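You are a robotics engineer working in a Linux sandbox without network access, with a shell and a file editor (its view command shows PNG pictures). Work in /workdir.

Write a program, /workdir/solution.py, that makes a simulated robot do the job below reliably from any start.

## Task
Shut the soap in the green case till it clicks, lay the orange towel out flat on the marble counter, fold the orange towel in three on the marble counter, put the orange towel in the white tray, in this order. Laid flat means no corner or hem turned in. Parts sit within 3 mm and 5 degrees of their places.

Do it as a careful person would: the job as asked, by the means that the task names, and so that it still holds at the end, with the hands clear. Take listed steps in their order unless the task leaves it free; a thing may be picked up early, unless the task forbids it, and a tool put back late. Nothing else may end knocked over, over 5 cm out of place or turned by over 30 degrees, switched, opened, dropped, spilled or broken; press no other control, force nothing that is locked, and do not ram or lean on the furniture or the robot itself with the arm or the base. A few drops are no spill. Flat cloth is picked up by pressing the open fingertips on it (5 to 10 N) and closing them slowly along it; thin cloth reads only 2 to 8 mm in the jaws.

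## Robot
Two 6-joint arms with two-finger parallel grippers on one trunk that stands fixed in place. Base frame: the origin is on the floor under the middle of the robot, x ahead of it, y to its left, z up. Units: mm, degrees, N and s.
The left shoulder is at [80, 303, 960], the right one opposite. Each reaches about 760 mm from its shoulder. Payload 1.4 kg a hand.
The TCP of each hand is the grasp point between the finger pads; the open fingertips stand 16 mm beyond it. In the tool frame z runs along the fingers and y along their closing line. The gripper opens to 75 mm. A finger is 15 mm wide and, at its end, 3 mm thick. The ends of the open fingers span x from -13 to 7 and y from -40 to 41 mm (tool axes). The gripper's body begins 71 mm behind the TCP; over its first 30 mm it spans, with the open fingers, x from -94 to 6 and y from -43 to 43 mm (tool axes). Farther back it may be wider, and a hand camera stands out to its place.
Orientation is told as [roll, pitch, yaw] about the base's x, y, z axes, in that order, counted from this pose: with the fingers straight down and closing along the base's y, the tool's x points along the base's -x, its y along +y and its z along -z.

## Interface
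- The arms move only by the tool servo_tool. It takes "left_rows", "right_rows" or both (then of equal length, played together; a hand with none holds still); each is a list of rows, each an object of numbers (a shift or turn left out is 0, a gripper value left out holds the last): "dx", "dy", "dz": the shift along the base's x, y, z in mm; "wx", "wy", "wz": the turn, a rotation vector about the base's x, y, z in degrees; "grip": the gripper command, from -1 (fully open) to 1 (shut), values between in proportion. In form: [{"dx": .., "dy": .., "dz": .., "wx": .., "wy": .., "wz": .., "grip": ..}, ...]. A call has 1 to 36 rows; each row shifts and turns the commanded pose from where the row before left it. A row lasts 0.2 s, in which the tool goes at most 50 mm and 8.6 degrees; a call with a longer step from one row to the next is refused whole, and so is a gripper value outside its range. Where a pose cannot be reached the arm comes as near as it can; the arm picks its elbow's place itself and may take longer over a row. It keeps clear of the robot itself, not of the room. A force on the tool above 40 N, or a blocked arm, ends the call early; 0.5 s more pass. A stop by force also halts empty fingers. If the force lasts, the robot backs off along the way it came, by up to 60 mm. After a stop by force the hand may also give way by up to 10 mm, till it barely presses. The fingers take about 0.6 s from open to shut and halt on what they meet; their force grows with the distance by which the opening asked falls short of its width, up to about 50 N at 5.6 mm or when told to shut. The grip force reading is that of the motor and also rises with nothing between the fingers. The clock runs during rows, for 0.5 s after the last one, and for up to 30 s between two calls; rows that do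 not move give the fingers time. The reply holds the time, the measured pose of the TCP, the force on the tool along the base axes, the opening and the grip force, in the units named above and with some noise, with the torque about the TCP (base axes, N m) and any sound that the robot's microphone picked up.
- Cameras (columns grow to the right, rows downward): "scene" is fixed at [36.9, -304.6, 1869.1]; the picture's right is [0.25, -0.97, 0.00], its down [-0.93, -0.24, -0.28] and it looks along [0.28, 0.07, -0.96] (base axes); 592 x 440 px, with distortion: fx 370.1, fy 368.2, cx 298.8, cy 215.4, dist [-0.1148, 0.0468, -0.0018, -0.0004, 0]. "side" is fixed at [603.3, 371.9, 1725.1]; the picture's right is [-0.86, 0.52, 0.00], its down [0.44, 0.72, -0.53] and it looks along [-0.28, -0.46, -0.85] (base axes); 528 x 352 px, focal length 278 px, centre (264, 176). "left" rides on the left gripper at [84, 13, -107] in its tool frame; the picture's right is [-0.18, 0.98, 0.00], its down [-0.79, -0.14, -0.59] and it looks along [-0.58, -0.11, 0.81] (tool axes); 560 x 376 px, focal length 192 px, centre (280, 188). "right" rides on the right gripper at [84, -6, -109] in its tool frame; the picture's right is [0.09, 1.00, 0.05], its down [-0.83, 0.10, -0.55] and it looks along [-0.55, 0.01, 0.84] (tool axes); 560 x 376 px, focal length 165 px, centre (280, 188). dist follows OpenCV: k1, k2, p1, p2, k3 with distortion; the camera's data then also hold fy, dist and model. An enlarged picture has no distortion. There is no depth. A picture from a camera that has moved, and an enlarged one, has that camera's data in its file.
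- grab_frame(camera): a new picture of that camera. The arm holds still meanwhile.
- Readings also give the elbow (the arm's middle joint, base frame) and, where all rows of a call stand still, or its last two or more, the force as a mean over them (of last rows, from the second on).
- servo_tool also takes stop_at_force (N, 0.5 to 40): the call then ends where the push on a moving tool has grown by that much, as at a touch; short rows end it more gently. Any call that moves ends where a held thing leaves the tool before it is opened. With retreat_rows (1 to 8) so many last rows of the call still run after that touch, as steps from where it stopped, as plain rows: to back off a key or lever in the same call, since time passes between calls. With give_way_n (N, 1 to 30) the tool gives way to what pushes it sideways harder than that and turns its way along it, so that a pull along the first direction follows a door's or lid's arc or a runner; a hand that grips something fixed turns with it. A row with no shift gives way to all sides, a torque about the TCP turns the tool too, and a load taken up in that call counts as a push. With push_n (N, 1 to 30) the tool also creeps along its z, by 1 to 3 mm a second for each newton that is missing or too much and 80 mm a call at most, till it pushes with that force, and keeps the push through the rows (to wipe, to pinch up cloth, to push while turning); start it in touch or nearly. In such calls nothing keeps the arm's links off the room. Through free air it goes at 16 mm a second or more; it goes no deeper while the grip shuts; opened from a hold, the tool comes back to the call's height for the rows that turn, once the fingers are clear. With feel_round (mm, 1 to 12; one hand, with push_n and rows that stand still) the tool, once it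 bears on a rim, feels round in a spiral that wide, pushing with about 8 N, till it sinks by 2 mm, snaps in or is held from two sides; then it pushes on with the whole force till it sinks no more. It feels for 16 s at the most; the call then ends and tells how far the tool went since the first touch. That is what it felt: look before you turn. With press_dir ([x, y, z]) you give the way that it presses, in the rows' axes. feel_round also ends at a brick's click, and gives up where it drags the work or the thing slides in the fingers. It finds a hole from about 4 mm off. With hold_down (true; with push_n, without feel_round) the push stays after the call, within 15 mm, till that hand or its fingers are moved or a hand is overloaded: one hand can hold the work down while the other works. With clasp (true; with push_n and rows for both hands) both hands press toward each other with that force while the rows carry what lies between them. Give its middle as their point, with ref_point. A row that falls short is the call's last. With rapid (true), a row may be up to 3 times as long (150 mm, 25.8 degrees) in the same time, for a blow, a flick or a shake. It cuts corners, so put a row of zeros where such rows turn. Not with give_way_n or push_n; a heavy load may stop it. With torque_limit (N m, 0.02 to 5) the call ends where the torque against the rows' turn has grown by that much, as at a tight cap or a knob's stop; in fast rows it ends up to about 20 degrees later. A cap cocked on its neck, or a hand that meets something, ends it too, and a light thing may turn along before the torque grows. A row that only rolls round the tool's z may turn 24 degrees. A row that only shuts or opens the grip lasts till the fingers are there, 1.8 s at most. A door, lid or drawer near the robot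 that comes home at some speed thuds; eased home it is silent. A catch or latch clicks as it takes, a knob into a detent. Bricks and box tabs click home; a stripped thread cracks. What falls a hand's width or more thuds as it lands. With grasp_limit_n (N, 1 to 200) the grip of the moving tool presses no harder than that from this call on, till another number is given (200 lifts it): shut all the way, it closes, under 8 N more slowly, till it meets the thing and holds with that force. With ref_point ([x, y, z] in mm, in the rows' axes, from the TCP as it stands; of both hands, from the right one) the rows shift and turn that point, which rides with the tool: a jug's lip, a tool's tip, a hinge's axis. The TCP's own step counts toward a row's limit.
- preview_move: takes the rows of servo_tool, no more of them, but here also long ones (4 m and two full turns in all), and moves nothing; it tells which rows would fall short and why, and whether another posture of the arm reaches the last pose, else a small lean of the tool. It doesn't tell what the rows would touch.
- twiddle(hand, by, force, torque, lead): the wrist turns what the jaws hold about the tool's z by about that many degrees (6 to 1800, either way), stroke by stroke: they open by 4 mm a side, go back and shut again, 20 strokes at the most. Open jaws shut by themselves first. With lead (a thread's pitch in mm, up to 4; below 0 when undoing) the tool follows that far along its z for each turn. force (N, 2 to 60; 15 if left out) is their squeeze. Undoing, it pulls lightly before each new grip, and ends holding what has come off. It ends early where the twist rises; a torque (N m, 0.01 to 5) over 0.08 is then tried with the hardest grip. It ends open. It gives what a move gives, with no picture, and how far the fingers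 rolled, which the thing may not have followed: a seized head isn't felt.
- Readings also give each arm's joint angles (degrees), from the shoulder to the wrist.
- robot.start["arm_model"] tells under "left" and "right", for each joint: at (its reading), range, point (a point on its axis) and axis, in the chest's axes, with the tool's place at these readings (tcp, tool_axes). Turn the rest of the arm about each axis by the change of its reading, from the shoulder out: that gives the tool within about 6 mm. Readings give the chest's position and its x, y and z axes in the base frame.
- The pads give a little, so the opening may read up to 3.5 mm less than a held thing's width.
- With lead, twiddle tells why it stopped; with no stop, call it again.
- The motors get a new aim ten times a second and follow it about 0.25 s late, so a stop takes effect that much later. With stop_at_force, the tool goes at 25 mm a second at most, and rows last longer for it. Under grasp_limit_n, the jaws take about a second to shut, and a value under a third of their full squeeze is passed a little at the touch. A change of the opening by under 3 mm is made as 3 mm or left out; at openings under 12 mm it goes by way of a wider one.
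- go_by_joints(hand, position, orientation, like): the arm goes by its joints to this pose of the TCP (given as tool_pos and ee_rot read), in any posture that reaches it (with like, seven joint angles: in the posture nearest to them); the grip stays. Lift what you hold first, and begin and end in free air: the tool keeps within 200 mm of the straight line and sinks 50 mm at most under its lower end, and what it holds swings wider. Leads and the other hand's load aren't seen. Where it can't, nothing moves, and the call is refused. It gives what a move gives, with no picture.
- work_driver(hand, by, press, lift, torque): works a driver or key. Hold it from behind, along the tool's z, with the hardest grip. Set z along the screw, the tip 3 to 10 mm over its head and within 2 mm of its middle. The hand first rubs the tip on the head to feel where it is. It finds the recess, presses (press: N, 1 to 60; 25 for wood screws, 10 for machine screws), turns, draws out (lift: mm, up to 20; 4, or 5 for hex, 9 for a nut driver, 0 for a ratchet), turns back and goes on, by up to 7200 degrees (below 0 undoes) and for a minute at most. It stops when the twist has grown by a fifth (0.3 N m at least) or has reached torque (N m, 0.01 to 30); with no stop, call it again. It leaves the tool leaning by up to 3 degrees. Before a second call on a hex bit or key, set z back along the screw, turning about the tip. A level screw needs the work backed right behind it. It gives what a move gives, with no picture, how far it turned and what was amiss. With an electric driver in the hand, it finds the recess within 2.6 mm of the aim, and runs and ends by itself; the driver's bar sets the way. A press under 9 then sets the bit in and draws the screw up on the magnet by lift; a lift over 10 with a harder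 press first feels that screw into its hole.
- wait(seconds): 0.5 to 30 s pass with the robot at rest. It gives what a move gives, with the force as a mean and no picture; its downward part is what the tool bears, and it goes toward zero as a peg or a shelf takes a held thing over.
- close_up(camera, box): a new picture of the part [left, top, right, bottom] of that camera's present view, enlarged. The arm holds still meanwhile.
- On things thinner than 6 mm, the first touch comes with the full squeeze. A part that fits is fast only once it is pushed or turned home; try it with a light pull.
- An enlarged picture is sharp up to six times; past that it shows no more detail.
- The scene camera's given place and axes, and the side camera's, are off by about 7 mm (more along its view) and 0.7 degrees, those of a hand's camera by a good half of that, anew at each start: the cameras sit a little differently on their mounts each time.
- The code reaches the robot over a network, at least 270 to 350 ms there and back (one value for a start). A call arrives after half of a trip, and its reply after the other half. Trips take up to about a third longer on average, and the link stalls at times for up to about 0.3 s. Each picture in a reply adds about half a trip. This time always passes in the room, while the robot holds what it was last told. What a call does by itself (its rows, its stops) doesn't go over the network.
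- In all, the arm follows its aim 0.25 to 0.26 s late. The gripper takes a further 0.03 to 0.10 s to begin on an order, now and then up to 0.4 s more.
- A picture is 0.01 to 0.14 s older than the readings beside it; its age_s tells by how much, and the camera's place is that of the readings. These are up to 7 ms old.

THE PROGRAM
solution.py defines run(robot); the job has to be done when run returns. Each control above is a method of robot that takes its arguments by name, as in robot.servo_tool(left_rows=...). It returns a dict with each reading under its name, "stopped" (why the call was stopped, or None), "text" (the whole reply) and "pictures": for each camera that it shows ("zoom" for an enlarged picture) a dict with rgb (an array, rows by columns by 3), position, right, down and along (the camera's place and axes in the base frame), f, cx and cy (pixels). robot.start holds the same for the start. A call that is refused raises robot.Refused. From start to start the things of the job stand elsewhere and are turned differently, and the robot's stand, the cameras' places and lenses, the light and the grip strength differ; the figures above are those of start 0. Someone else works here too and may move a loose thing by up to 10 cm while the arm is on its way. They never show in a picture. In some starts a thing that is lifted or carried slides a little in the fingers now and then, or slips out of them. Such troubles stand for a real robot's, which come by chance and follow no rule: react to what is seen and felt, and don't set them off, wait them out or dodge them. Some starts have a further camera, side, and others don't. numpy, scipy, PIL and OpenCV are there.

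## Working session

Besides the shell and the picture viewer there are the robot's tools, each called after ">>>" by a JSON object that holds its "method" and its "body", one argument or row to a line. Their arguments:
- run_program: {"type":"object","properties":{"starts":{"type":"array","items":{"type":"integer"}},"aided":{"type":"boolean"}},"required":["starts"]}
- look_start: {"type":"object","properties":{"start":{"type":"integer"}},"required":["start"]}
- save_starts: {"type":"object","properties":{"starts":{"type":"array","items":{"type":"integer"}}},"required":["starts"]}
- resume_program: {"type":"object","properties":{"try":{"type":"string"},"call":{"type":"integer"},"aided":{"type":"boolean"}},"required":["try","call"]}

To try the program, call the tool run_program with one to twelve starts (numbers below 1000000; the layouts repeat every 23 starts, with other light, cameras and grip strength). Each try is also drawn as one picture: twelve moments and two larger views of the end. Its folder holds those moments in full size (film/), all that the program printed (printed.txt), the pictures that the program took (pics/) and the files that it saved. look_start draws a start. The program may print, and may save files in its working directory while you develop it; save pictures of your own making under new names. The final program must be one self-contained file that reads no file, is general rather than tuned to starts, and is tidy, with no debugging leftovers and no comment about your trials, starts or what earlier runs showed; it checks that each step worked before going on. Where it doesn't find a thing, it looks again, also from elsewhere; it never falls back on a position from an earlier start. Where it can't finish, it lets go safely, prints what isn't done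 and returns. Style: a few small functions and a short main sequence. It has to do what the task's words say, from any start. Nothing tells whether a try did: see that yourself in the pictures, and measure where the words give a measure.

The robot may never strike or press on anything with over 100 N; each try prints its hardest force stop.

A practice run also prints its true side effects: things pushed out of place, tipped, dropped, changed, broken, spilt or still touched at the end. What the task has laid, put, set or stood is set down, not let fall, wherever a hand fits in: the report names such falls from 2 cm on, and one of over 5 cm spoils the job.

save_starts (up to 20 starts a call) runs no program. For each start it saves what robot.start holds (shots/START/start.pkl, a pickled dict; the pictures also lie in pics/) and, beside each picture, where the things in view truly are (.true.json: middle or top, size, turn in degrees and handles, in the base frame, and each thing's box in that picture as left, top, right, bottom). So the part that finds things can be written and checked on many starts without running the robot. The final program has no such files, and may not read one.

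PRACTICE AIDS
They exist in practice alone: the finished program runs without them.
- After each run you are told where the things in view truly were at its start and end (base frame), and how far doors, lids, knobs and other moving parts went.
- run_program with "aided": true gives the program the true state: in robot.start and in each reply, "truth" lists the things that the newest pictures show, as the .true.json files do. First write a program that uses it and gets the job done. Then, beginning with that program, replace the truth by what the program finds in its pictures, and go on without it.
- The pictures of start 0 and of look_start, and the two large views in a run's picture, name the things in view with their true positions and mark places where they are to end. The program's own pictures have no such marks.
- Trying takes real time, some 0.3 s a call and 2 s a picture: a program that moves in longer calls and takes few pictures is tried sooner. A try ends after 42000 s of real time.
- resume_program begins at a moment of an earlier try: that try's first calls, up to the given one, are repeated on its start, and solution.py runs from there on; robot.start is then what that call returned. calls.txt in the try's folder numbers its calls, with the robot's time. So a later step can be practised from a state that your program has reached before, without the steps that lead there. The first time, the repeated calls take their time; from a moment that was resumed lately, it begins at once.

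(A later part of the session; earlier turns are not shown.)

View /workdir/v/a.png

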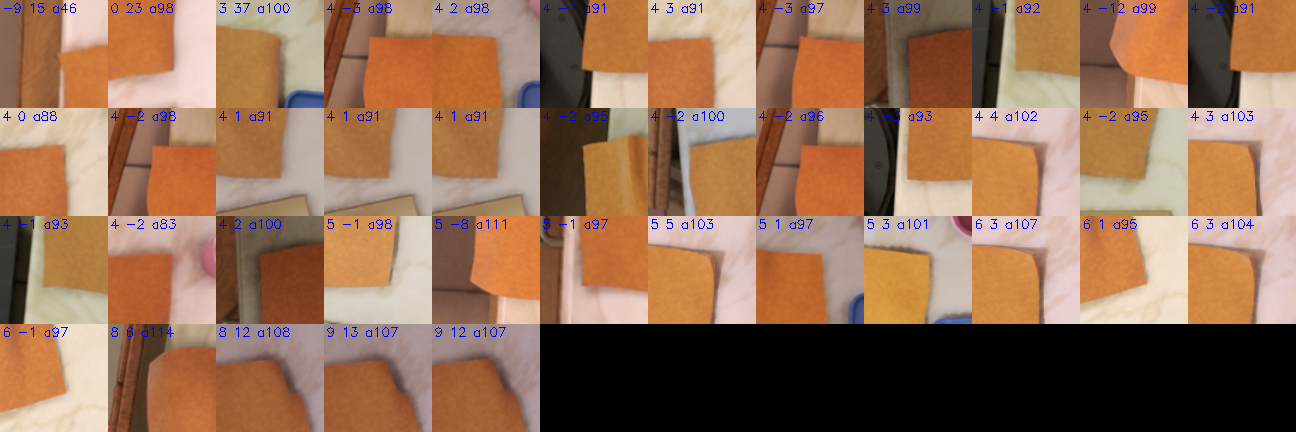

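```bash
cd /workdir; wc -l src/*; cat src/head.txt; cat src/g_main.py; cat src/d_towel.py
```

```text
      0 src/__pycache__
    223 src/a_arm.py
    218 src/b_see.py
    227 src/c_counter.py
    404 src/d_towel.py
    170 src/e_fold.py
    465 src/f_soap.py
     50 src/g_main.py
      6 src/head.txt
   1763 total
"""Shuts the soap in its case, lays the towel out flat, folds it in three and puts it in the tray.

Things are found in top views made from the scene camera's pictures. Each hand learns where its fingertips
are in those views by matching the marble's veins in its own camera, and the counter's height by touch.
Lengths are in mm, angles in degrees and forces in N.
"""
from f_soap import *


# ---------------------------------------------------------------- the job

def calibrate(counter, hand):
    """Calibrates a hand over the nearest bare spot of the marble, or over another if that fails."""
    heap = counter.local(counter.view.cloth)[:, 1].max()
    side = min(max(counter.local(hand.root)[1], heap + 110), counter.end - 95)
    inward = np.sign(heap + counter.end - 2 * side)
    spots = [counter.at(depth, side + inward * step) for depth, step in ((70, 0), (100, 30), (50, 60))]
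    if not any(hand.calibrate(counter, spot) for spot in spots):
        raise Failed(f"the {hand.side} hand does not find its bearings")
    park([hand])


def stow_towel(counter, hands):
    """Lays the towel flat, folds it and puts it in the tray, starting over where it comes undone."""
    counter.find_room()
    for _ in range(DBG("rounds", 4)):
        lay_out(counter, hands)
        if fold_in_three(counter, hands) and put_in_tray(counter, hands):
            return
    raise Failed("the towel does not stay folded")


def give_up(hands):
    """Sets down whatever the hands hold, opens them and takes them away."""
    for hand in hands:
        hand.resync()
    holding = [hand for hand in hands if hand.width() > 2 and hand.reply[hand.side + "_grasp_force"] > 5]
    if holding:
        carry(holding, [np.r_[hand.goal[0][:2], LEVEL + 10] for hand in holding], speed=60)
        together(holding, [[grip_row(75)]] * len(holding))
    park(hands)


def run(robot):
    hands = Hand(robot, "left"), Hand(robot, "right")
    left_to_do = ["shutting the soap in its case", "laying the towel flat, folding it and putting it in the tray"]
    try:
        counter = Counter(robot, hands)
        for hand in hands:
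            calibrate(counter, hand)
        for step in (shut_soap, stow_towel):
            step(counter, hands)
            print("Done:", left_to_do.pop(0))
    except (Failed, robot.Refused) as reason:
        print(f"Stopped: {reason}. Not done: {'; '.join(left_to_do)}.")
        give_up(hands)
from c_counter import *


# ---------------------------------------------------------------- the towel

Corner = namedtuple("Corner", "flaw place inward angle")
Oblong = namedtuple("Oblong", "middle yaw deep wide gap")
Pinch = namedtuple("Pinch", "flaw hand corner tip yaw lean opening turn")
CROWDED = 50                                 # the flaw of a pinch that is only made for want of any other


def cloth_corners(view):
    """The corners of the towel's outline, the cleanest right angles first."""
    edge = ndimage.gaussian_filter1d(outline(view.towel), 1.0, axis=0, mode="wrap")
    run = np.r_[0, np.cumsum(np.linalg.norm(np.diff(edge, axis=0), axis=1))]
    edge = view.place(np.column_stack([np.interp(np.arange(0, run[-1], 1 / view.step), run, c) for c in edge.T]))
    chord = np.linalg.norm(np.roll(edge, 14, 0) - np.roll(edge, -14, 0), axis=1)
    creases = ndimage.gaussian_gradient_magnitude(np.log(view.rgb[..., 1] + 6), 1.5)
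    inner, corners = grown(view.towel, -5), []
    for i in np.flatnonzero((chord < 25) & (chord == ndimage.minimum_filter1d(chord, 21, mode="wrap"))):
        legs = [edge[(i + way * np.arange(3, 26)) % len(edge)] for way in (1, -1)]
        ways = [unit(leg[-6:].mean(0) - leg[:6].mean(0)) for leg in legs]
        inward = unit(ways[0] + ways[1])
        near = inner & (np.linalg.norm(view.points - edge[i] - 25 * inward, axis=-1) < 20)
        if view.towel[np.linalg.norm(view.points - edge[i] - 8 * inward, axis=-1) < 2].sum() < 5 or near.sum() < 100:
            continue
        bow = sum(np.std(np.cross(leg - leg[0], way)[:, 2]) for leg, way in zip(legs, ways))
        angle = np.degrees(np.arccos(ways[0] @ ways[1]))
        flaw = abs(angle - 90) / 20 + bow / 1.5 + np.percentile(creases[near], 95) / 0.06
        corners.append(Corner(flaw, edge[i], heading(inward), angle))
    return sorted(corners, key=lambda corner: corner.flaw)


def farthest(view, direction):
    return view.cloth[np.argmax(view.cloth @ direction)]


def towel_end(view, place, flaw=1.5):
    """The end of the towel at this place of its outline, as a Corner."""
    near = view.cloth[np.linalg.norm(view.cloth - place, axis=1) < 55]
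    return Corner(flaw, place, heading(near.mean(0) - place), 360 * len(near) * view.step**2 / (np.pi * 55**2))


def towel_ends(view):
    """The left and the right end of a towel that lies drawn out."""
    left = farthest(view, toward(90))
    right = view.cloth[np.argmax(np.linalg.norm(view.cloth - left, axis=1))]
    return towel_end(view, left), towel_end(view, right)


def hidden_hem(view, start, end):
    """The share of the best nearly straight line between two corners along which no hem shows."""
    along, across = np.meshgrid(np.linspace(0.04, 0.96, 70), np.arange(-50.0, 51), indexing="ij")
    places = start + along[..., None] * (end - start) + across[..., None] * unit(np.cross(UP, end - start))
    tones = sample(blur(np.log(view.rgb[..., 1] + 6) - view.towel, 0.8), view.pixel(places))
    costs = np.clip(1.3 - np.abs(np.gradient(tones, axis=1)) / 0.04, 0, 1)
    costs[[0, -1]] += np.maximum(np.abs(across[0]) - 14, 0)
    total, bend = costs[0], 0.04 * np.subtract.outer(across[0], across[0])**2
    for cost in costs[1:]:
        total = cost + (total + bend).min(1)
    return total.min() / len(costs)


def crowding(counter, tip, yaw, lean):
    """How much is in the way of a pinch: the counter's edge, other things, the soap case, the tray's rim."""
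    place, axes = counter.local(tip), rot(UP * (yaw - counter.yaw))
    count = int(place[0] < 3 + 22 * abs(axes[0, 1]))
    for points, behind in ((counter.things, 15), (counter.case, 170 if lean > 25 else 15), (counter.rim, 25)):
        ahead, aside, _ = ((points - place) @ axes).T
        count += np.any((np.abs(aside) < 44) & (-behind < ahead) & (ahead < 40 - lean / 2))
    return count


def least_lean(hand, tip, yaw):
    """How far a hand turned to this yaw has to lean to set both fingertips down at tip; infinite if it cannot."""
    for lean in range(0, 41, 5):
        if min(hand.slack(tip + UP * rise, tool_axes(yaw, lean)) for rise in (-10, 50)) > 2:
            return lean
    return np.inf


def plan_pinch(counter, hand, corner, turn, goal):
    """The best Pinch at a corner that leaves the wrist room to turn it so far on the way to goal, or None."""
    tip, pointed, options = corner.place + 33 * toward(corner.inward), corner.angle < 75, []
    for yaw in heading(tip - hand.root) + np.arange(-110, 111, 10):
        lean, facing = least_lean(hand, tip, yaw), np.cos(np.radians(yaw - corner.inward))
        if lean < np.inf:
            flaw = (1 - facing**2) * (4.0 if pointed else 1.5) + 0.3 * max(facing, 0) + lean / 40
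            flaw += CROWDED * crowding(counter, tip, yaw, lean)
            flaw += max(abs(yaw + turn - heading(goal - hand.root)) - 105, 0) / 40
            options.append(Pinch(flaw, hand, corner, tip, yaw, lean, 64 if pointed else 56, turn))
    return min(options, key=lambda option: option.flaw, default=None)


def is_roomy(plan):
    return bool(plan) and plan.flaw < CROWDED


def poise(counter, hand, tip, axes, opening):
    """Brings the fingertips, so far open, above a spot."""
    rows = hand.travel(tip + 60 * UP, axes)
    hand.play([rows[0] | grip_row(opening)] + rows[1:])
    hand.sight(counter.chart)


def press(hand, tip, axes=None):
    """Sets the fingertips down on the spot below them."""
    hand.move(tip + 25 * UP, axes, 100)
    hand.settle(2.5, 2)
    hand.move(tip - 5 * UP, axes, 50)
    DBG("press", hand, tip)


def pinch(counter, plan):
    """Presses the open fingertips on the cloth and shuts them along it; tells whether they hold it."""
    hand, axes = plan.hand, tool_axes(plan.yaw, plan.lean)
    poise(counter, hand, plan.tip, hand.leaning(plan.tip + 60 * UP, axes), plan.opening)
    press(hand, plan.tip, axes)
    if not hand.play([grip_row(plan.opening * share) for share in (0.75, 0.5, 0.25, 0)], grasp_limit_n=200):
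        hand.play([grip_row(0)])
    DBG("shut", hand)
    return hand.width() > 2.4


def carry_rows(hand, tips, yaw):
    """Rows through these places of the fingertips, turning to upright at this yaw on the way."""
    start = hand.goal[1]
    tilt = unit(np.cross(-UP, start[:, 2])) * np.degrees(np.arccos(min(-start[2, 2], 1)))
    first = hand.aim[0] + wrapped(heading((rot(-tilt) @ start)[:, 1]) - 90 - hand.aim[0])
    reach = heading(tips[-1] - hand.root)
    last = reach + np.clip((first if yaw is None else yaw) - reach, -112, 112)
    shares = np.arange(1, len(tips) + 1) / len(tips)
    turns = [rot(tilt * (1 - share)) @ tool_axes(first + (last - first) * share) for share in shares]
    return hand.through([hand.joints(tip, hand.leaning(tip, axes)) for tip, axes in zip(tips, turns)])


def carry(hands, *stations, yaws=None, speed=150.0):
    """Moves the fingertips of these hands in step through stations, each of which has a place for every hand."""
    rows = [[] for _ in hands]
    for tips in stations:
        count = 1 + int(max(np.linalg.norm(tip - hand.goal[0]) for hand, tip in zip(hands, tips)) / (0.2 * speed))
        for hand, tip, yaw, own in zip(hands, tips, yaws or [None, None], rows):
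            own += carry_rows(hand, np.linspace(hand.goal[0], tip, max(count, 18 if yaws else 1) + 1)[1:], yaw)
    return together(hands, rows)


def let_go(hands):
    together(hands, [[grip_row(58)]] * len(hands))
    carry(hands, [hand.goal[0] + 90 * UP for hand in hands])


def depths_at(counter, hand, side, distances):
    """The depths at which this side of the counter is so far from the arm's root."""
    depth, own, _ = counter.local(hand.root)
    return depth + np.sqrt(np.maximum(np.square(distances) - (side - own)**2, 0))


def easy_depth(counter, hand, side):
    return np.clip(depths_at(counter, hand, side, 605), 35, 100)


def trail(counter, hand):
    """The way along which this hand can best trail the hanging towel onto the counter, to the left hand's reach."""
    (depth, side, _), last = counter.local(hand.root), easy_depth(counter, counter.hands[0], counter.end - 65)
    start = max(counter.end - 540, side - np.sqrt(max(690**2 - (100 - depth)**2, 0)))
    stop = min(counter.end - 65, side + np.sqrt(max(650**2 - (100 - depth)**2, 0)))
    return [counter.at(100 + share**3 * (last - 100), start + share * (stop - start), height)
            for share, height in ((0, 450), (0.22, 370), (0.82, 45), (1, 20))]


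def trail_down(counter, hand, yaw):
    """Lifts the towel that the hand holds till it hangs free, and trails it onto the counter."""
    way = trail(counter, hand)
    carry([hand], way[:1], yaws=[yaw])
    carry([hand], way[1:2], way[2:3], speed=240)
    carry([hand], way[3:], yaws=[yaw - 90])
    let_go([hand])
    return way[-1:]


def put_down(counter, hands):
    """Lays the towel down if a hand still holds it, and frees the hands; returns where that hand lets go."""
    holder = next((hand for hand in hands[::-1] if 2 < hand.width() < 25 and counter.local(hand.goal[0])[2] > 60), None)
    for hand in hands:
        if hand is not holder:
            let_go([hand])
            park([hand])
    return trail_down(counter, holder, holder.yaw()) if holder else []


def draw_out(counter, hands, corners):
    """Lifts the towel by the best of these corners and trails it along the counter; returns where that is put down."""
    options = []
    for hand, corner, lap in product(hands, corners, (-360, 0, 360)):
        way = trail(counter, hand)
        plan = plan_pinch(counter, hand, corner, wrapped(counter.yaw - corner.inward) + lap, way[0])
        if plan:
            options.append((corner.flaw + 0.4 * plan.flaw + max(380 - (way[-1] - way[0])[1], 0) / 30, plan))
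    if not options:
        raise Failed("the towel is out of reach")
    _, plan = min(options, key=lambda option: option[0])
    lift = 150 if counter.local(plan.tip)[1] < counter.end else 380
    if pinch(counter, plan) and carry([plan.hand], [plan.tip + lift * UP]):
        return trail_down(counter, plan.hand, plan.yaw + plan.turn)
    return put_down(counter, [plan.hand])


def stretch(counter, plans):
    """Lifts two pinched corners and parts them till the cloth between is taut; returns half their distance."""
    hands, yaws, least = [plan.hand for plan in plans], [plan.yaw + plan.turn for plan in plans], np.inf
    for half in np.arange(np.linalg.norm(plans[0].tip - plans[1].tip) / 2 - 20, 225, 8):
        if not carry(hands, [counter.at(100, counter.middle + side, 280) for side in (half, -half)], yaws=yaws):
            return None
        lag = 2 * half - np.linalg.norm(hands[0].pose()[0] - hands[1].pose()[0])
        least, yaws = min(least, lag), None
        DBG("say", "  |", round(2 * half), round(lag))
        if lag > least + 12:
            return half - (lag - least - 5) / 2
    return half


def sweep(counter, hand, side, toward_robot):
    """The way along which a hand, at this side of the counter, lays the hanging towel down.

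    Toward the robot it starts with a quick drop, so that the lower hem lands while it still swings behind."""
    far, (inner, outer) = counter.far, np.maximum(depths_at(counter, hand, side, [150, 630]), [-40, 60])
    if toward_robot:
        way = zip(far - np.array([15, 15, 25, 68, 155, 190, 220]), (270, 235, 188, 164, 125, 83, 20))
    else:
        way = (inner, 250), (inner, 170), (min(far - 100, outer), 50), (min(far - 30, outer), 20)
    return [counter.at(depth, side, height) for depth, height in way]


def spread(counter, plans, toward_robot):
    """Stretches the towel between two corners and lays it down; returns where these are put down."""
    hands = [plan.hand for plan in plans]
    lifted = all(pinch(counter, plan) for plan in plans) and carry(hands, [hand.goal[0] + 100 * UP for hand in hands])
    half = lifted and stretch(counter, plans)
    if half:
        sides = min(counter.middle, counter.end - 65 - half) + np.array([half, -half])
        stations = list(zip(*[sweep(counter, hand, side, toward_robot) for hand, side in zip(hands, sides)]))
        if carry(hands, *stations[:2]) and carry(hands, *stations[2:], speed=245 if toward_robot else 200):
            carry(hands, [tip - 18 * UP for tip in stations[-1]], speed=60)
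            let_go(hands)
            return stations[-1]
    return put_down(counter, hands)


def lies_behind(left, right):
    """Whether the cloth runs away from the robot at the cleaner of these two corners."""
    return np.cross(right.place - left.place, toward(min(left, right, key=lambda corner: corner.flaw).inward))[2] > 0


def plan_pair(counter, hands, corners, inward):
    """Pinches for both hands at two corners that are to be turned till they point inward by this angle, or None."""
    plans = [plan_pinch(counter, hand, corner, wrapped(counter.yaw - sign * inward - corner.inward),
                        counter.at(100, counter.middle + sign * 165))
             for hand, corner, sign in zip(hands, corners, (1, -1))]
    return plans if all(map(is_roomy, plans)) else None


def free_hems(view, held, stuck):
    """The left and right ends of the long hems that lie free, the surest first.

    The corners by which the towel was last held count as second best, and not as a pair if that left it stuck."""
    corners, options = cloth_corners(view), []
    corners += [end._replace(flaw=3) for end in towel_ends(view)
                if all(np.linalg.norm(end.place - corner.place) > 25 for corner in corners)]
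    for tip in held:
        for i in np.flatnonzero([np.linalg.norm(corner.place - tip) < 70 for corner in corners])[:1]:
            corners[i] = corners[i]._replace(flaw=np.clip(corners[i].flaw, 1.3 if stuck else 1.1, 1.5))
    for left, right in product(corners, corners):
        way, (clean, other) = right.place - left.place, sorted([left, right], key=lambda corner: corner.flaw)
        askew = abs(abs(wrapped(heading(way) - clean.inward, 180)) - 45)
        if -65 < np.linalg.norm(way) - LENGTH < 22 and way[1] < -150 and clean.flaw < 1.2 and askew < 16:
            hidden = hidden_hem(view, left.place, right.place)
            DBG("say", "  pair", np.round([np.linalg.norm(way), 100 * hidden]))
            if hidden < 0.2:
                options.append((clean.flaw + 0.4 * min(other.flaw, 3) + 5 * hidden + askew / 15, (left, right)))
    return [hem for _, hem in sorted(options, key=lambda option: option[0])]


def plan_hem(counter, hands, hems):
    """Pinches at the two ends of the first of these hems that the hands can take, or None."""
    return next(filter(None, (plan_pair(counter, hands, hem, 45 if lies_behind(*hem) else 135) for hem in hems)), None)


def tow(counter, hands, hem):
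    """Lets the other hand drag the end of a hem toward the hand that cannot pinch it; tells whether it has tried."""
    for hand, other, corner, side in zip(hands, hands[::-1], hem, (counter.end - 65, counter.middle - 165)):
        goal = counter.at(easy_depth(counter, hand, side), side)
        own, plan = (plan_pinch(counter, either, corner, 0, goal) for either in (hand, other))
        if is_roomy(plan) and not is_roomy(own):
            DBG("say", "  tow", counter.local(goal).round())
            goal = plan.tip + (goal - plan.tip) / max(np.linalg.norm(goal - plan.tip) / 120, 1)
            if pinch(counter, plan):
                carry([other], [plan.tip + 25 * UP], [goal + 25 * UP], [goal + 5 * UP], speed=100)
            let_go([other])
            return True
    return False


def rectangle(counter):
    """The Oblong that the towel's outline makes; its gap is how far the cloth stays from the worst corner."""
    view, middle = counter.view, counter.view.cloth.mean(0)
    angle = counter.yaw + wrapped(cv2.minAreaRect(outline(view.towel))[2] - counter.yaw, 90)
    local = (view.cloth - middle) @ rot(UP * angle)
    size = np.sqrt(12) * local.std(0)
    gap = max((size.sum() / 2 - (local @ [a, b, 0]).max()) / np.sqrt(2) for a in (1, -1) for b in (1, -1))
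    return Oblong(middle, angle, size[0], size[1], gap)


def ripple(view):
    """How strongly ridges shade the towel: about 0.05 where it lies smooth."""
    weight, tone = np.float32(grown(view.towel, -6)), np.log(view.rgb[..., 1] + 6)
    fine, coarse = (blur(tone * weight, sigma) / (blur(weight, sigma) + 1e-3) for sigma in (2.5, 14))
    return np.percentile(np.abs(fine - coarse)[weight > 0], 99.5)


def poise_to_slide(counter, hand, spot, shift, opening):
    """Poises the hand over a spot. Far out it is shut and lies on its side, which keeps its camera off the counter."""
    reach = heading(spot - hand.root)
    ways = [(tool_axes(reach, lean), opening) for lean in range(5, 36, 5)]
    ways += [(tool_axes(reach + 80, lean, reach), 0) for lean in range(10, 66, 5)]
    places = spot - 20 * UP, spot + 25 * UP, spot + shift - 20 * UP, spot + shift + 25 * UP
    reaching = (way for way in ways if min(hand.slack(tip, way[0]) for tip in places) > 3)
    poise(counter, hand, spot, *next(reaching, ways[-1]))


def slide(hand, spot, shift, force):
    """Presses on the thing at the spot below the fingertips and slides it, for as long as they stay on it."""
    press(hand, spot)
    goal, left = hand.pose()[0] + shift, np.linalg.norm(shift)
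    going = hand.play(hand.bear_down(force) + [{}])
    while going and left > 4 and (hand.goal[0] - goal) @ unit(shift) < 40 and hand.pose()[0][2] > spot[2] - 10:
        jammed = np.linalg.norm(hand.reply[hand.side + "_contact_force"]) > 15 + force
        DBG("say", "  |", hand.reply[hand.side + "_contact_force"], round(left))
        going = hand.move(hand.goal[0] + (2.5 * UP if jammed else min(left + 4, 10) * unit(shift)), speed=55)
        left = (goal - hand.pose()[0]) @ unit(shift)
    DBG("true", hand, "slid")
    hand.play(hand.line(np.r_[hand.pose()[0][:2], hand.goal[0][2]]) + hand.bear_down(0) + hand.rise())


def smooth(counter, hands, shape):
    """Slides a hem of the spread towel outward where it is rucked up or overhangs; tells whether there was need."""
    (depths, sides, _), pulls = counter.local(counter.view.cloth).T, []
    for offset, weight in ((0, 1.4), (150, 1), (-150, 1)):
        side = sides.mean() + offset
        near, far = np.percentile(depths[np.abs(sides - side) < 25], [0.5, 99.5])
        lack = max(min(WIDTH + 6 - (far - near), 120 * (ripple(counter.view) - 0.08)), 0)
        overhang = WIDTH - far if near < -3 else 0
        pulls.append((weight, min(counter.far - far, lack + overhang), counter.at(far - 30, side), 1))
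        pulls.append((weight * 0.8, min(near + 12, lack), counter.at(near + 35, side), -1))
    _, length, spot, sign = max(pulls, key=lambda pull: pull[0] * pull[1])
    if length > 7:
        hand, shift = nearest(hands, spot), sign * length * toward(shape.yaw)
        DBG("say", "  smooth", sign * length.round())
        poise_to_slide(counter, hand, spot, shift, 50)
        slide(hand, spot, shift, 4)
    return length > 7


def shake_out(counter, hands, held):
    """Spreads the towel by its ends if it lies drawn out, or else draws it out; returns where it was let go."""
    view = counter.view
    corners, ends = cloth_corners(view), towel_ends(view)
    if len(held) == 1:
        pair = np.linalg.norm(ends[0].place - ends[1].place) > 350 and plan_pair(counter, hands, ends, 90)
        if pair:
            return spread(counter, pair, False)
        corners.append(ends[1]._replace(flaw=0))
    corners += [towel_end(view, farthest(view, toward(way)), 5) for way in range(0, 360, 60)]
    corners.append(Corner(9, view.cloth.mean(0) - 33 * toward(0), 0, 180))
    return draw_out(counter, hands, [corner for corner in corners
                                     if all(np.linalg.norm(corner.place - tip) > 70 for tip in held)])


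def lay_out(counter, hands):
    """Works at the towel until it lies flat: by a free hem for as long as that opens it further, or else afresh."""
    held, strokes, spreads, before, towed = [], 0, 0, 0.0, False
    for attempt in range(DBG("tries", 60)):
        view, shape = counter.look(), rectangle(counter)
        share = len(view.cloth) / (LENGTH * WIDTH)
        DBG("look", counter)
        spread_out = share > 0.72 and shape.gap < 25 and shape.wide > LENGTH - 30
        if spread_out and strokes < 4 and smooth(counter, hands, shape):
            strokes += 1
            continue
        if share > 0.96 and shape.gap < 12 and ripple(view) < 0.13 + 0.002 * attempt:
            return
        gaining = spreads < 5 and share > min(1.1 * before, 0.8)
        hems = free_hems(view, held, share < 1.03 * before) if gaining else []
        plans, strokes = plan_hem(counter, hands, hems), 0
        towed = not plans and not towed and any(tow(counter, hands, hem) for hem in hems)
        if plans:
            held = spread(counter, plans, lies_behind(*[plan.corner for plan in plans]))
            spreads, before = spreads + 1, share * (len(held) == 2)
        elif towed:
            before = 0.0
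        else:
            held, spreads, before = shake_out(counter, hands, held), 0, 0.0
    raise Failed("the towel does not lie flat")

wc: src/__pycache__: Is a directory
```

```bash
cd /workdir; cat src/a_arm.py; cat src/c_counter.py
```

```text
from collections import namedtuple
from itertools import product

import cv2
import numpy as np
from scipy import ndimage, optimize
from scipy.spatial.transform import Rotation
from hooks import DBG

UP = np.array([0.0, 0.0, 1.0])
DOWN = np.diag([-1.0, 1.0, -1.0])            # tool axes with the fingers straight down
TIP = 16.0                                   # the fingertips stand this far beyond the TCP
UPPER_ARM, FOREARM, WRIST, ELBOW_KINK = 264.0, 252.2, 74.0, 13.76
WRIST_TO_TIP = np.array([44.0, 0.0, 166.3 + TIP])
LOW = np.array([-140.0, -80.0, 30.0, -84.0, -84.0, -114.0])     # usable joint ranges
HIGH = np.array([140.0, 112.0, 165.0, 85.0, 84.0, 114.0])
HAND_BULK = np.array([[-35.0, 0, -67], [97, 0, -153]])          # its body and its camera, from the fingertips
TRUNK_EDGE = np.array([[121.0, -396, 833], [121, 396, 833]])    # the front of the plate that bears the arms
FRICTION = np.array([0.41, 0.8, 0.6, 0.55, 0.5, 0.38])          # how far each joint trails its command
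BACKLASH = np.array([0.13, 0, 0, 0, 0, 0])                      # the part of this that its reading does not show
STIFFNESS = np.array([24.0, 24.0, 24.0, 12.0, 12.0, 12.0])      # N mm per degree squared


class Failed(Exception):
    """A step could not be done."""


# ---------------------------------------------------------------- geometry and arms

def rot(vector):
    return Rotation.from_rotvec(vector, degrees=True).as_matrix()


def rotvec(matrix):
    return Rotation.from_matrix(matrix).as_rotvec(degrees=True)


def unit(vector):
    return np.asarray(vector, float) / max(np.linalg.norm(vector), 1e-9)


def heading(vector):
    return np.degrees(np.arctan2(vector[1], vector[0]))


def toward(degrees):
    return np.array([np.cos(np.radians(degrees)), np.sin(np.radians(degrees)), 0.0])


def wrapped(degrees, period=360):
    return (degrees + period / 2) % period - period / 2


def tool_axes(yaw, lean=0.0, lean_heading=None):
    """Fingers down and turned by yaw, then leaning so that they point toward lean_heading (or yaw)."""
    return rot(toward((yaw if lean_heading is None else lean_heading) - 90) * lean) @ rot(UP * yaw) @ DOWN


def arm_joints(tip, axes):
    """Joint angles that put the fingertips at tip, counted from the arm's root."""
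    wrist = tip - axes @ WRIST_TO_TIP
    local = rot(-UP * heading(wrist)) @ axes
    pitch, swing = np.arctan2(local[0, 2], -local[2, 2]), np.arcsin(np.clip(local[1, 2], -1, 1))
    out, up = np.hypot(*wrist[:2]) - 20 - WRIST * np.sin(pitch), wrist[2] + WRIST * np.cos(pitch)
    bend = np.arccos(np.clip((out**2 + up**2 - UPPER_ARM**2 - FOREARM**2) / (2 * UPPER_ARM * FOREARM), -1, 0.965))
    shoulder = np.arctan2(out, up) - np.arctan2(FOREARM * np.sin(bend), UPPER_ARM + FOREARM * np.cos(bend))
    shoulder, bend, pitch, swing = np.degrees([shoulder, bend, pitch, swing])
    roll = heading((rot([-swing, 0, 0]) @ rot([0, pitch, 0]) @ local @ DOWN)[:, 0])
    elbow = bend + ELBOW_KINK
    return np.array([heading(wrist), shoulder, elbow, 180 - pitch - shoulder - elbow, swing, roll])


def arm_pose(joints):
    """Place of the fingertips, counted from the arm's root, and the tool's axes."""
    turn, shoulder, elbow, wrist, swing, roll = joints
    angles = np.radians([shoulder, shoulder + elbow - ELBOW_KINK, shoulder + elbow + wrist])
    links = np.array([UPPER_ARM, FOREARM, WRIST])
    axes = rot(UP * turn) @ rot([0, shoulder + elbow + wrist - 180, 0]) @ rot([swing, 0, 0]) @ rot(UP * roll) @ DOWN
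    return toward(turn) * (20 + links @ np.sin(angles)) + UP * (links @ np.cos(angles)) + axes @ WRIST_TO_TIP, axes


def grip_row(width):
    return {"grip": float(np.clip(1 - width / 37.5, -1, 1))}


class Arm:
    """One arm. Its poses are those of the fingertips; its moves make up for the friction in its joints."""

    def __init__(self, robot, side):
        self.robot, self.side, self.reply, self.heard = robot, side, robot.start, ""
        self.root = np.array([60.0, 300.0 if side == "left" else -300.0, 960.0])
        self.error = np.zeros(9)                             # of the joint readings and of the root's place
        self.doubt = np.diag([1.0, 1, 1, 2, 2, 3, 12, 12, 12])**2
        self.lead = np.zeros(6)
        self.resync()

    def resync(self):
        """Takes the pose at which the arm has come to rest as its goal."""
        self.aim, self.goal, (self.bias, self.strain) = self.posture(), self.pose(), np.zeros((2, 6))
        self.sent = arm_pose(self.aim + self.lead)

    def reading(self, reply=None):
        reply = reply or self.reply
        axes = Rotation.from_euler("xyz", reply[self.side + "_ee_rot"], degrees=True).as_matrix() @ DOWN
        return reply[self.side + "_tool_pos"] + TIP * axes[:, 2] - self.root, axes

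    def posture(self):
        return arm_joints(*self.reading()) - BACKLASH * self.lead / FRICTION

    def pose(self):
        return self.forward(self.posture())

    def width(self):
        return self.reply[self.side + "_gripper_width"]

    def joints(self, tip, axes):
        return arm_joints(tip - self.root - self.error[6:], axes) - self.error[:6]

    def forward(self, joints):
        tip, axes = arm_pose(joints + self.error[:6])
        return tip + self.root + self.error[6:], axes

    def correct(self, tip, axes, noise):
        """Learns from the pose at which the tool is seen to be, by one step of a Kalman filter."""
        joints = self.posture()

        def miss(change):
            place, turn = self.forward(joints + change[:6])
            return np.r_[place + change[6:] - tip, rotvec(turn @ axes.T)]

        slope = np.array([miss(change) - miss(-change) for change in np.eye(9)]).T / 2
        doubt = self.doubt + np.diag([0.1] * 6 + [2.0] * 3)**2
        gain = doubt @ slope.T @ np.linalg.inv(slope @ doubt @ slope.T + np.diag([noise] * 3 + [0.4 * noise] * 3)**2)
        self.error -= gain @ miss(np.zeros(9))
        self.doubt = doubt - gain @ slope @ doubt
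        self.goal = self.forward(self.aim)

    def room(self, tip, axes):
        """How much more than the robot demands the hand's body and camera keep from the trunk and the upper arm."""
        joints = self.joints(tip, axes)
        tip, axes = arm_pose(joints)
        points = self.root + tip + HAND_BULK @ axes.T
        gaps = np.linalg.norm(points - np.clip(points, *TRUNK_EDGE), axis=1) - [120, 75]
        camera = (points[1] - self.root - 20 * toward(joints[0])) @ rot(UP * joints[0]) @ rot([0, joints[1], 0])
        return min(*gaps, np.linalg.norm(camera - max(camera[2], 0) * UP) - 72)

    def slack(self, tip, axes):
        """Degrees left to the nearest joint limit, or room left to the trunk; negative out of reach."""
        joints = self.joints(tip, axes)
        return min((joints - LOW).min(), (HIGH - joints).min(), self.room(tip, axes))

    def rows_to(self, joints):
        tip, axes = arm_pose(np.clip(joints + self.lead + self.bias + self.strain, LOW - 1, HIGH + 1))
        step = np.r_[tip - self.sent[0] - TIP * (axes - self.sent[1])[:, 2], rotvec(axes @ self.sent[1].T)]
        count = int(max(np.linalg.norm(step[:3]) / 49, np.linalg.norm(step[3:]) / 8.5)) + 1
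        self.sent = tip, axes
        return [dict(zip(("dx", "dy", "dz", "wx", "wy", "wz"), map(float, step / count)))] * count

    def through(self, postures):
        """Rows that take the joints through these postures."""
        rows = []
        for joints in np.clip(postures, LOW, HIGH):
            self.lead = np.clip(self.lead + 8 * (joints - self.aim), -FRICTION, FRICTION)
            self.aim = joints
            rows += self.rows_to(joints)
        self.goal = self.forward(self.aim)
        return rows

    def line(self, tip, axes=None, speed=200.0):
        """Rows for a straight move from the last goal."""
        shift, change = tip - self.goal[0], self.joints(tip, self.goal[1] if axes is None else axes) - self.aim
        count = int(max(np.linalg.norm(shift) / (0.2 * speed), np.abs(change).max() / 7)) + 1
        return self.through([self.joints(self.goal[0] + shift * s, self.forward(self.aim + change * s)[1])
                             for s in np.arange(1, count + 1) / count])

    def bear_down(self, force):
        """Rows that make the fingertips press straight down with this force from now on."""
        levers = np.array([self.forward(self.aim + step)[0][2] for step in np.eye(6)]) - self.goal[0][2]
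        self.strain = -force * levers / STIFFNESS
        return self.rows_to(self.aim)

    def swing_to(self, joints):
        """Rows for a move by the joints, for long ways through free air."""
        count = int(np.max(np.abs(joints - self.aim) / [6, 6, 6, 7, 7, 7.5])) + 1
        return self.through(np.linspace(self.aim, joints, count + 1)[1:])

    def play(self, rows, **options):
        return together([self], [rows], **options)

    def move(self, tip, axes=None, speed=200.0):
        return self.play(self.line(tip, axes, speed))

    def settle(self, within, tries=6):
        """Nudges the joints until the tool reads as being at its goal; tells whether nothing has stopped it."""
        for _ in range(tries):
            if np.linalg.norm(self.pose()[0] - self.goal[0]) < within:
                break
            error = self.aim - self.posture()
            lagging = error * self.lead > 0
            self.bias = np.clip(self.bias + np.where(lagging, 0.8, 0.3) * error, -1.5, 1.5)
            self.lead = np.where(np.abs(error) > 0.1, np.sign(error) * FRICTION * np.where(lagging, 1, .8), self.lead)
            if not self.play(self.rows_to(self.aim) + [{}]):
                return False
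        return True


def together(arms, row_lists, **options):
    """Runs rows on these arms at once; tells whether they ran to their end."""
    count = max(map(len, row_lists))
    for first in range(0, count, 36):
        rows = {arm.side + "_rows": (rows + [{}] * count)[first:min(first + 36, count)]
                for arm, rows in zip(arms, row_lists)}
        reply = arms[0].robot.servo_tool(**rows, **options)
        for arm in arms:
            arm.reply, arm.heard = reply, arm.heard + (reply.get("heard") or "")
        if "out of reach" in reply["text"]:
            DBG("stopped", reply, rows)
        if reply["stopped"] or "out of reach" in reply["text"] and "short by 0.0 mm" not in reply["text"]:
            DBG("stopped", reply)
            for arm in arms:
                arm.resync()
            return False
    return True
from b_see import *


# ---------------------------------------------------------------- the counter

LENGTH, WIDTH = 390.0, 240.0                 # of the towel
HAND_BOX = np.array([[-94, -50, -260], [110, 50, -87]])         # round a hand's body and camera, in tool axes
LEVEL = 765.0                                # the counter's level in the top views, to which the hands calibrate
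CRUISE = 945.0                               # with the fingertips at this level a hand passes over everything


def orange_cloth(view, where):
    """Mask of the large orange thing near the middle of a top view, or None."""
    bright, red, yellow = shades(view.rgb, where)
    warm, remote = red + yellow, 300 + np.linalg.norm(view.points - view.points.mean((0, 1)), axis=-1)
    vivid = where & (red > 0.1) & (yellow > 0.1) & (warm + red > 0.77)
    cores = blobs(grown(vivid, -4 / view.step), 5000 / view.step**2)
    if not cores:
        return None
    core = max(cores, key=lambda blob: np.sum((warm[blob] / remote[blob])**2))
    warm, red = warm / np.median(warm[core]), red / np.median(red[core])
    rich = ((warm > 0.45) & (red > 0.5) | (warm > 0.8) & (red > 0.3)) & (yellow > 0.03) & grown(core, 25 / view.step)
    rich &= where | view.seen & (bright > np.median(bright[core]) - 0.3)
    return ndimage.binary_fill_holes(blobs(grown(grown(rich, -1.5), 1.5))[0])


def front_edge(view):
    """A point on the counter's front edge, and the heading that leads from it onto the counter."""
    bright, red, yellow = shades(view.rgb, view.seen)
    marble = view.seen & (bright > -0.35) & (np.abs(red) < 0.08) & (np.abs(yellow) < 0.14)
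    tone = (bright - np.abs(red) - np.abs(yellow)).astype(np.float32)
    middle, best = view.points.mean((0, 1)), []
    depth, length = np.meshgrid(np.arange(-400, 200, view.step), np.arange(-700, 700, 8.0))
    for angle in np.arange(-15, 15, 0.25):
        pixels = view.pixel(middle + depth[..., None] * toward(angle) + length[..., None] * toward(angle + 90))
        tones, bare = sample(tone, pixels), sample(marble.astype(np.float32), pixels)
        inside = ndimage.uniform_filter1d(bare, 4, axis=1)[:, 7:]
        scores = (np.clip(np.abs(tones[:, 4:-3] - tones[:, :-7]) - 0.03, 0, 0.15) * inside).mean(0)
        best.append((scores.max(), angle, depth[0, scores.argmax() + 3]))
    _, angle, depth = max(best)
    return middle + depth * toward(angle), angle


class Counter:
    """The marble top, with places on it told as depth from its front edge, side along that edge, and height."""

    def __init__(self, robot, hands):
        self.robot, self.hands = robot, hands
        park(hands)
        self.origin, self.yaw = front_edge(self.overview())
        self.axes = rot(UP * self.yaw)
        self.find_room()
        hands[0].post = hands[1].post = self.find_post()
        self.chart = survey(robot, self.at(170, self.end - 320), (250, 440))
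        depth, side, _ = np.moveaxis(self.local(self.chart.points), -1, 0)
        self.chart.pattern = veins(self.chart)[0] * (depth > 20) * (side > self.end - 580)

    def at(self, depth, side, height=0.0):
        return self.origin + self.axes @ [depth, side, height]

    def local(self, points):
        return (points - self.origin) @ self.axes

    def behind_edge(self, view):
        return view.seen & (self.local(view.points)[..., 0] > 0)

    def overview(self):
        return TopView([500, 0, LEVEL], (420, 1000), 3).add(self.robot.grab_frame(camera="scene")["pictures"]["scene"])

    def views(self, middle, half, step=1.0):
        """Top views of a place, for as long as more are wanted: by the scene camera, wider, and by a hand's."""
        yield survey(self.robot, middle, half, step)
        yield survey(self.robot, middle, np.add(half, 100), step)
        hand = nearest(self.hands, middle)
        wrist = np.interp(np.linalg.norm(middle - hand.root), [450, 850], [85, 58])
        hand.play(hand.swing_to([heading(middle - hand.root), -10, 90, wrist, 0, 0]))
        view = TopView(middle, np.add(half, 100), step).add(hand.picture())
        park(self.hands)
        yield view

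    def look(self):
        """Takes the hands away and returns a fresh top view of the towel, with its mask and its points."""
        park(self.hands)
        rough = self.overview()
        towel = orange_cloth(rough, self.behind_edge(rough))
        for view in self.views(self.at(150, -300) if towel is None else rough.points[towel].mean(0), (220, 300)):
            view.towel = orange_cloth(view, self.behind_edge(view))
            if view.towel is not None:
                self.view, view.cloth = view, view.points[view.towel]
                return view
        raise Failed("the towel is not in sight")

    def find_room(self):
        """Notes the things round the towel, and the left end, the middle and the far side of the room they leave."""
        close, view = self.look(), self.overview()
        places, (bright, red, yellow) = self.local(view.points), shades(view.rgb, self.behind_edge(view))
        taken = (np.abs(red + yellow) > 0.17) | (np.abs(red) > 0.15) | (bright < -0.7)
        taken &= view.seen & (places[..., 0] > 20) & ~view.under_towel(close)
        taken = grown(grown(taken, -3), 3)
        self.things, self.case, self.rim = places[taken], places[taken & (red < -0.15)], np.zeros((0, 3))
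        heap, sides = self.local(close.cloth)[:, 1], self.things[self.things[:, 0] < 170, 1]
        self.end = sides[sides > heap.max() + 50].min(initial=heap.min() + 650)
        self.middle = np.clip(self.local(np.zeros(3))[1], self.end - 340, self.end - 230)
        behind = self.things[np.abs(self.things[:, 1] - self.middle) < LENGTH / 2 + 10, 0]
        self.far = np.clip(behind.min(initial=300) - 3, WIDTH - 8, WIDTH + 18)

    def find_post(self):
        """Points along the blue lever that stands upright behind the soap's board, if there is one."""
        view = survey(self.robot, self.at(350, self.end + 20, 55), 130, 2)
        _, red, yellow = shades(view.rgb, view.seen)
        for lever in blobs((red + yellow < -0.27) & (red < -0.06) & (yellow < -0.06), 80)[:1]:
            distances = np.linalg.norm((view.points[lever] - view.eye + 200 * self.axes[:, 0])[:, :2], axis=1)
            foot = view.points[lever][distances < distances.min() + 35].mean(0)
            return np.linspace(foot, foot + self.axes @ [0, -30, 190], 12)
        return np.zeros((0, 3))


class Hand(Arm):
    """An arm that checks by its camera where its fingertips truly are."""

    def __init__(self, robot, side):
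        super().__init__(robot, side)
        self.mount, self.post = np.zeros(3), np.zeros((0, 3))

    def clearance(self, tip, axes):
        """How much more than a safe distance the hand's body keeps from the post."""
        points = (self.post - tip) @ axes
        return np.linalg.norm(points - np.clip(points, *HAND_BOX), axis=1).min(initial=np.inf) - 26

    def slack(self, tip, axes):
        return min(super().slack(tip, axes), self.clearance(tip, axes))

    def yaw(self):
        return heading(self.goal[1][:, 1]) - 90

    def picture(self, points=None, margin=20):
        """A picture from the hand's camera, enlarged round these points in the tool frame if any are given."""
        if points is None:
            camera = self.robot.grab_frame(camera=self.side)["pictures"][self.side]
        else:
            whole, (tip, axes) = self.robot.start["pictures"][self.side], self.reading(self.robot.start)
            pixels = project(whole, self.root + tip + points @ axes.T)
            box = np.clip([pixels.min(0) - margin, pixels.max(0) + margin], 0, whole["rgb"].shape[1::-1])
            camera = self.robot.close_up(camera=self.side, box=box.ravel().tolist())["pictures"]["zoom"]
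        (read, read_axes), (tip, axes) = self.reading(), self.pose()
        seat = (camera["position"] - self.root - read) @ read_axes + self.mount
        return moved_camera(camera, tip + axes @ seat, axes @ read_axes.T @ camera_axes(camera))

    def find_fingertips(self):
        error = mount_error(self.picture(OPEN_TIPS, 32), *self.pose())
        if error is not None:
            self.mount = self.mount + error
        return error is not None

    def sight(self, chart):
        """Corrects the hand's pose by the marble's veins; tells whether they were recognised."""
        camera, (tip, axes) = self.picture(), self.pose()
        found = locate_camera(camera, chart)
        if found is None or found["matches"] < 30:
            DBG("sight", found and found["matches"])
            return False
        turn = rotvec(camera_axes(found) @ camera_axes(camera).T)
        shift = found["position"] + rot(turn) @ (tip - camera["position"]) - tip
        DBG("sight", self.side, found["matches"], shift, turn)
        if np.linalg.norm(turn) > (2.5 if self.error.any() else 12):
            return False
        self.correct(tip + shift, rot(turn) @ axes, 0.6 + (50 / found["matches"])**3)
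        return True

    def calibrate(self, counter, spot):
        """Finds out, over a bare spot of the marble, where the fingertips truly are: by sight, then by touch."""
        axes = self.leaning(spot, tool_axes(heading(spot - self.root), 5))
        self.play([grip_row(75)] + self.travel(spot + 70 * UP, axes))
        if not (self.find_fingertips() and self.sight(counter.chart)):
            return False
        self.play([grip_row(10)] + self.line(spot + 15 * UP, speed=100) + self.line(spot - 10 * UP, speed=30))
        height = self.pose()[0][2] - spot[2] - 3 * abs(axes[2, 0])
        DBG("say", "mount", self.mount, "touch", height.round(1), axes[2, 0].round(2))
        self.move(spot + 70 * UP, speed=100)
        self.mount += np.clip(height, -8, 8) * axes[2]
        self.error[8] -= np.clip(height, -8, 8)
        self.goal = self.forward(self.aim)
        return True

    def leaning(self, tip, axes):
        """These axes, leaned outward as far as the reach to tip and the post demand, and back from the trunk."""
        for lean in np.arange(0, 85, 1.5):
            leaned = rot(toward(heading(tip - self.root) - 90) * lean) @ axes
            _, _, elbow, wrist, _, _ = self.joints(tip, leaned)
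            reached = elbow > LOW[2] + np.interp(tip[2], [850, 1200], [5, 25]) and wrist < HIGH[3] - 2
            if reached and (lean > 30 or self.clearance(tip, leaned) > 0):
                break
        return next((back for lean in range(0, 31, 2) for back in [rot([0, lean, 0]) @ leaned]
                     if self.room(tip, back) > 0), leaned)

    def reach(self, tip, axes=None, speed=200.0):
        """Rows for a straight move in which the tool leans as it must."""
        return self.line(tip, self.leaning(tip, self.goal[1] if axes is None else axes), speed)

    def rise(self, level=CRUISE):
        """Rows that take the fingertips straight up to this level, if they are well below it."""
        return self.reach(np.r_[self.goal[0][:2], level]) if self.goal[0][2] < level - 30 else []

    def travel(self, tip, axes):
        """Rows that take the fingertips up, over, and down to tip."""
        above = np.r_[tip[:2], CRUISE]
        return self.rise() + self.swing_to(self.joints(above, self.leaning(above, axes))) + self.line(tip, axes)


def nearest(hands, *places):
    return min(hands, key=lambda hand: max(np.linalg.norm(place - hand.root) for place in places))


def park(hands):
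    """Swings the arms up and out to the sides, clear of the counter and of the scene camera's view."""
    for hand in hands:
        if hand.room(*hand.goal) < -3:
            hand.move(hand.goal[0] + [35, 0, 15])
    rows = [hand.rise() + hand.swing_to([75 * np.sign(hand.root[1]), 0, 95, 80, 0, 0]) for hand in hands]
    if max(map(len, rows)) > 1:
        together(hands, rows)
    for hand in hands:
        DBG("sight", "park", hand.side, hand.aim + hand.bias - hand.posture(), hand.bias)
        if np.abs(hand.aim + hand.bias - hand.posture()).max() > 2.5:
            hand.resync()
```

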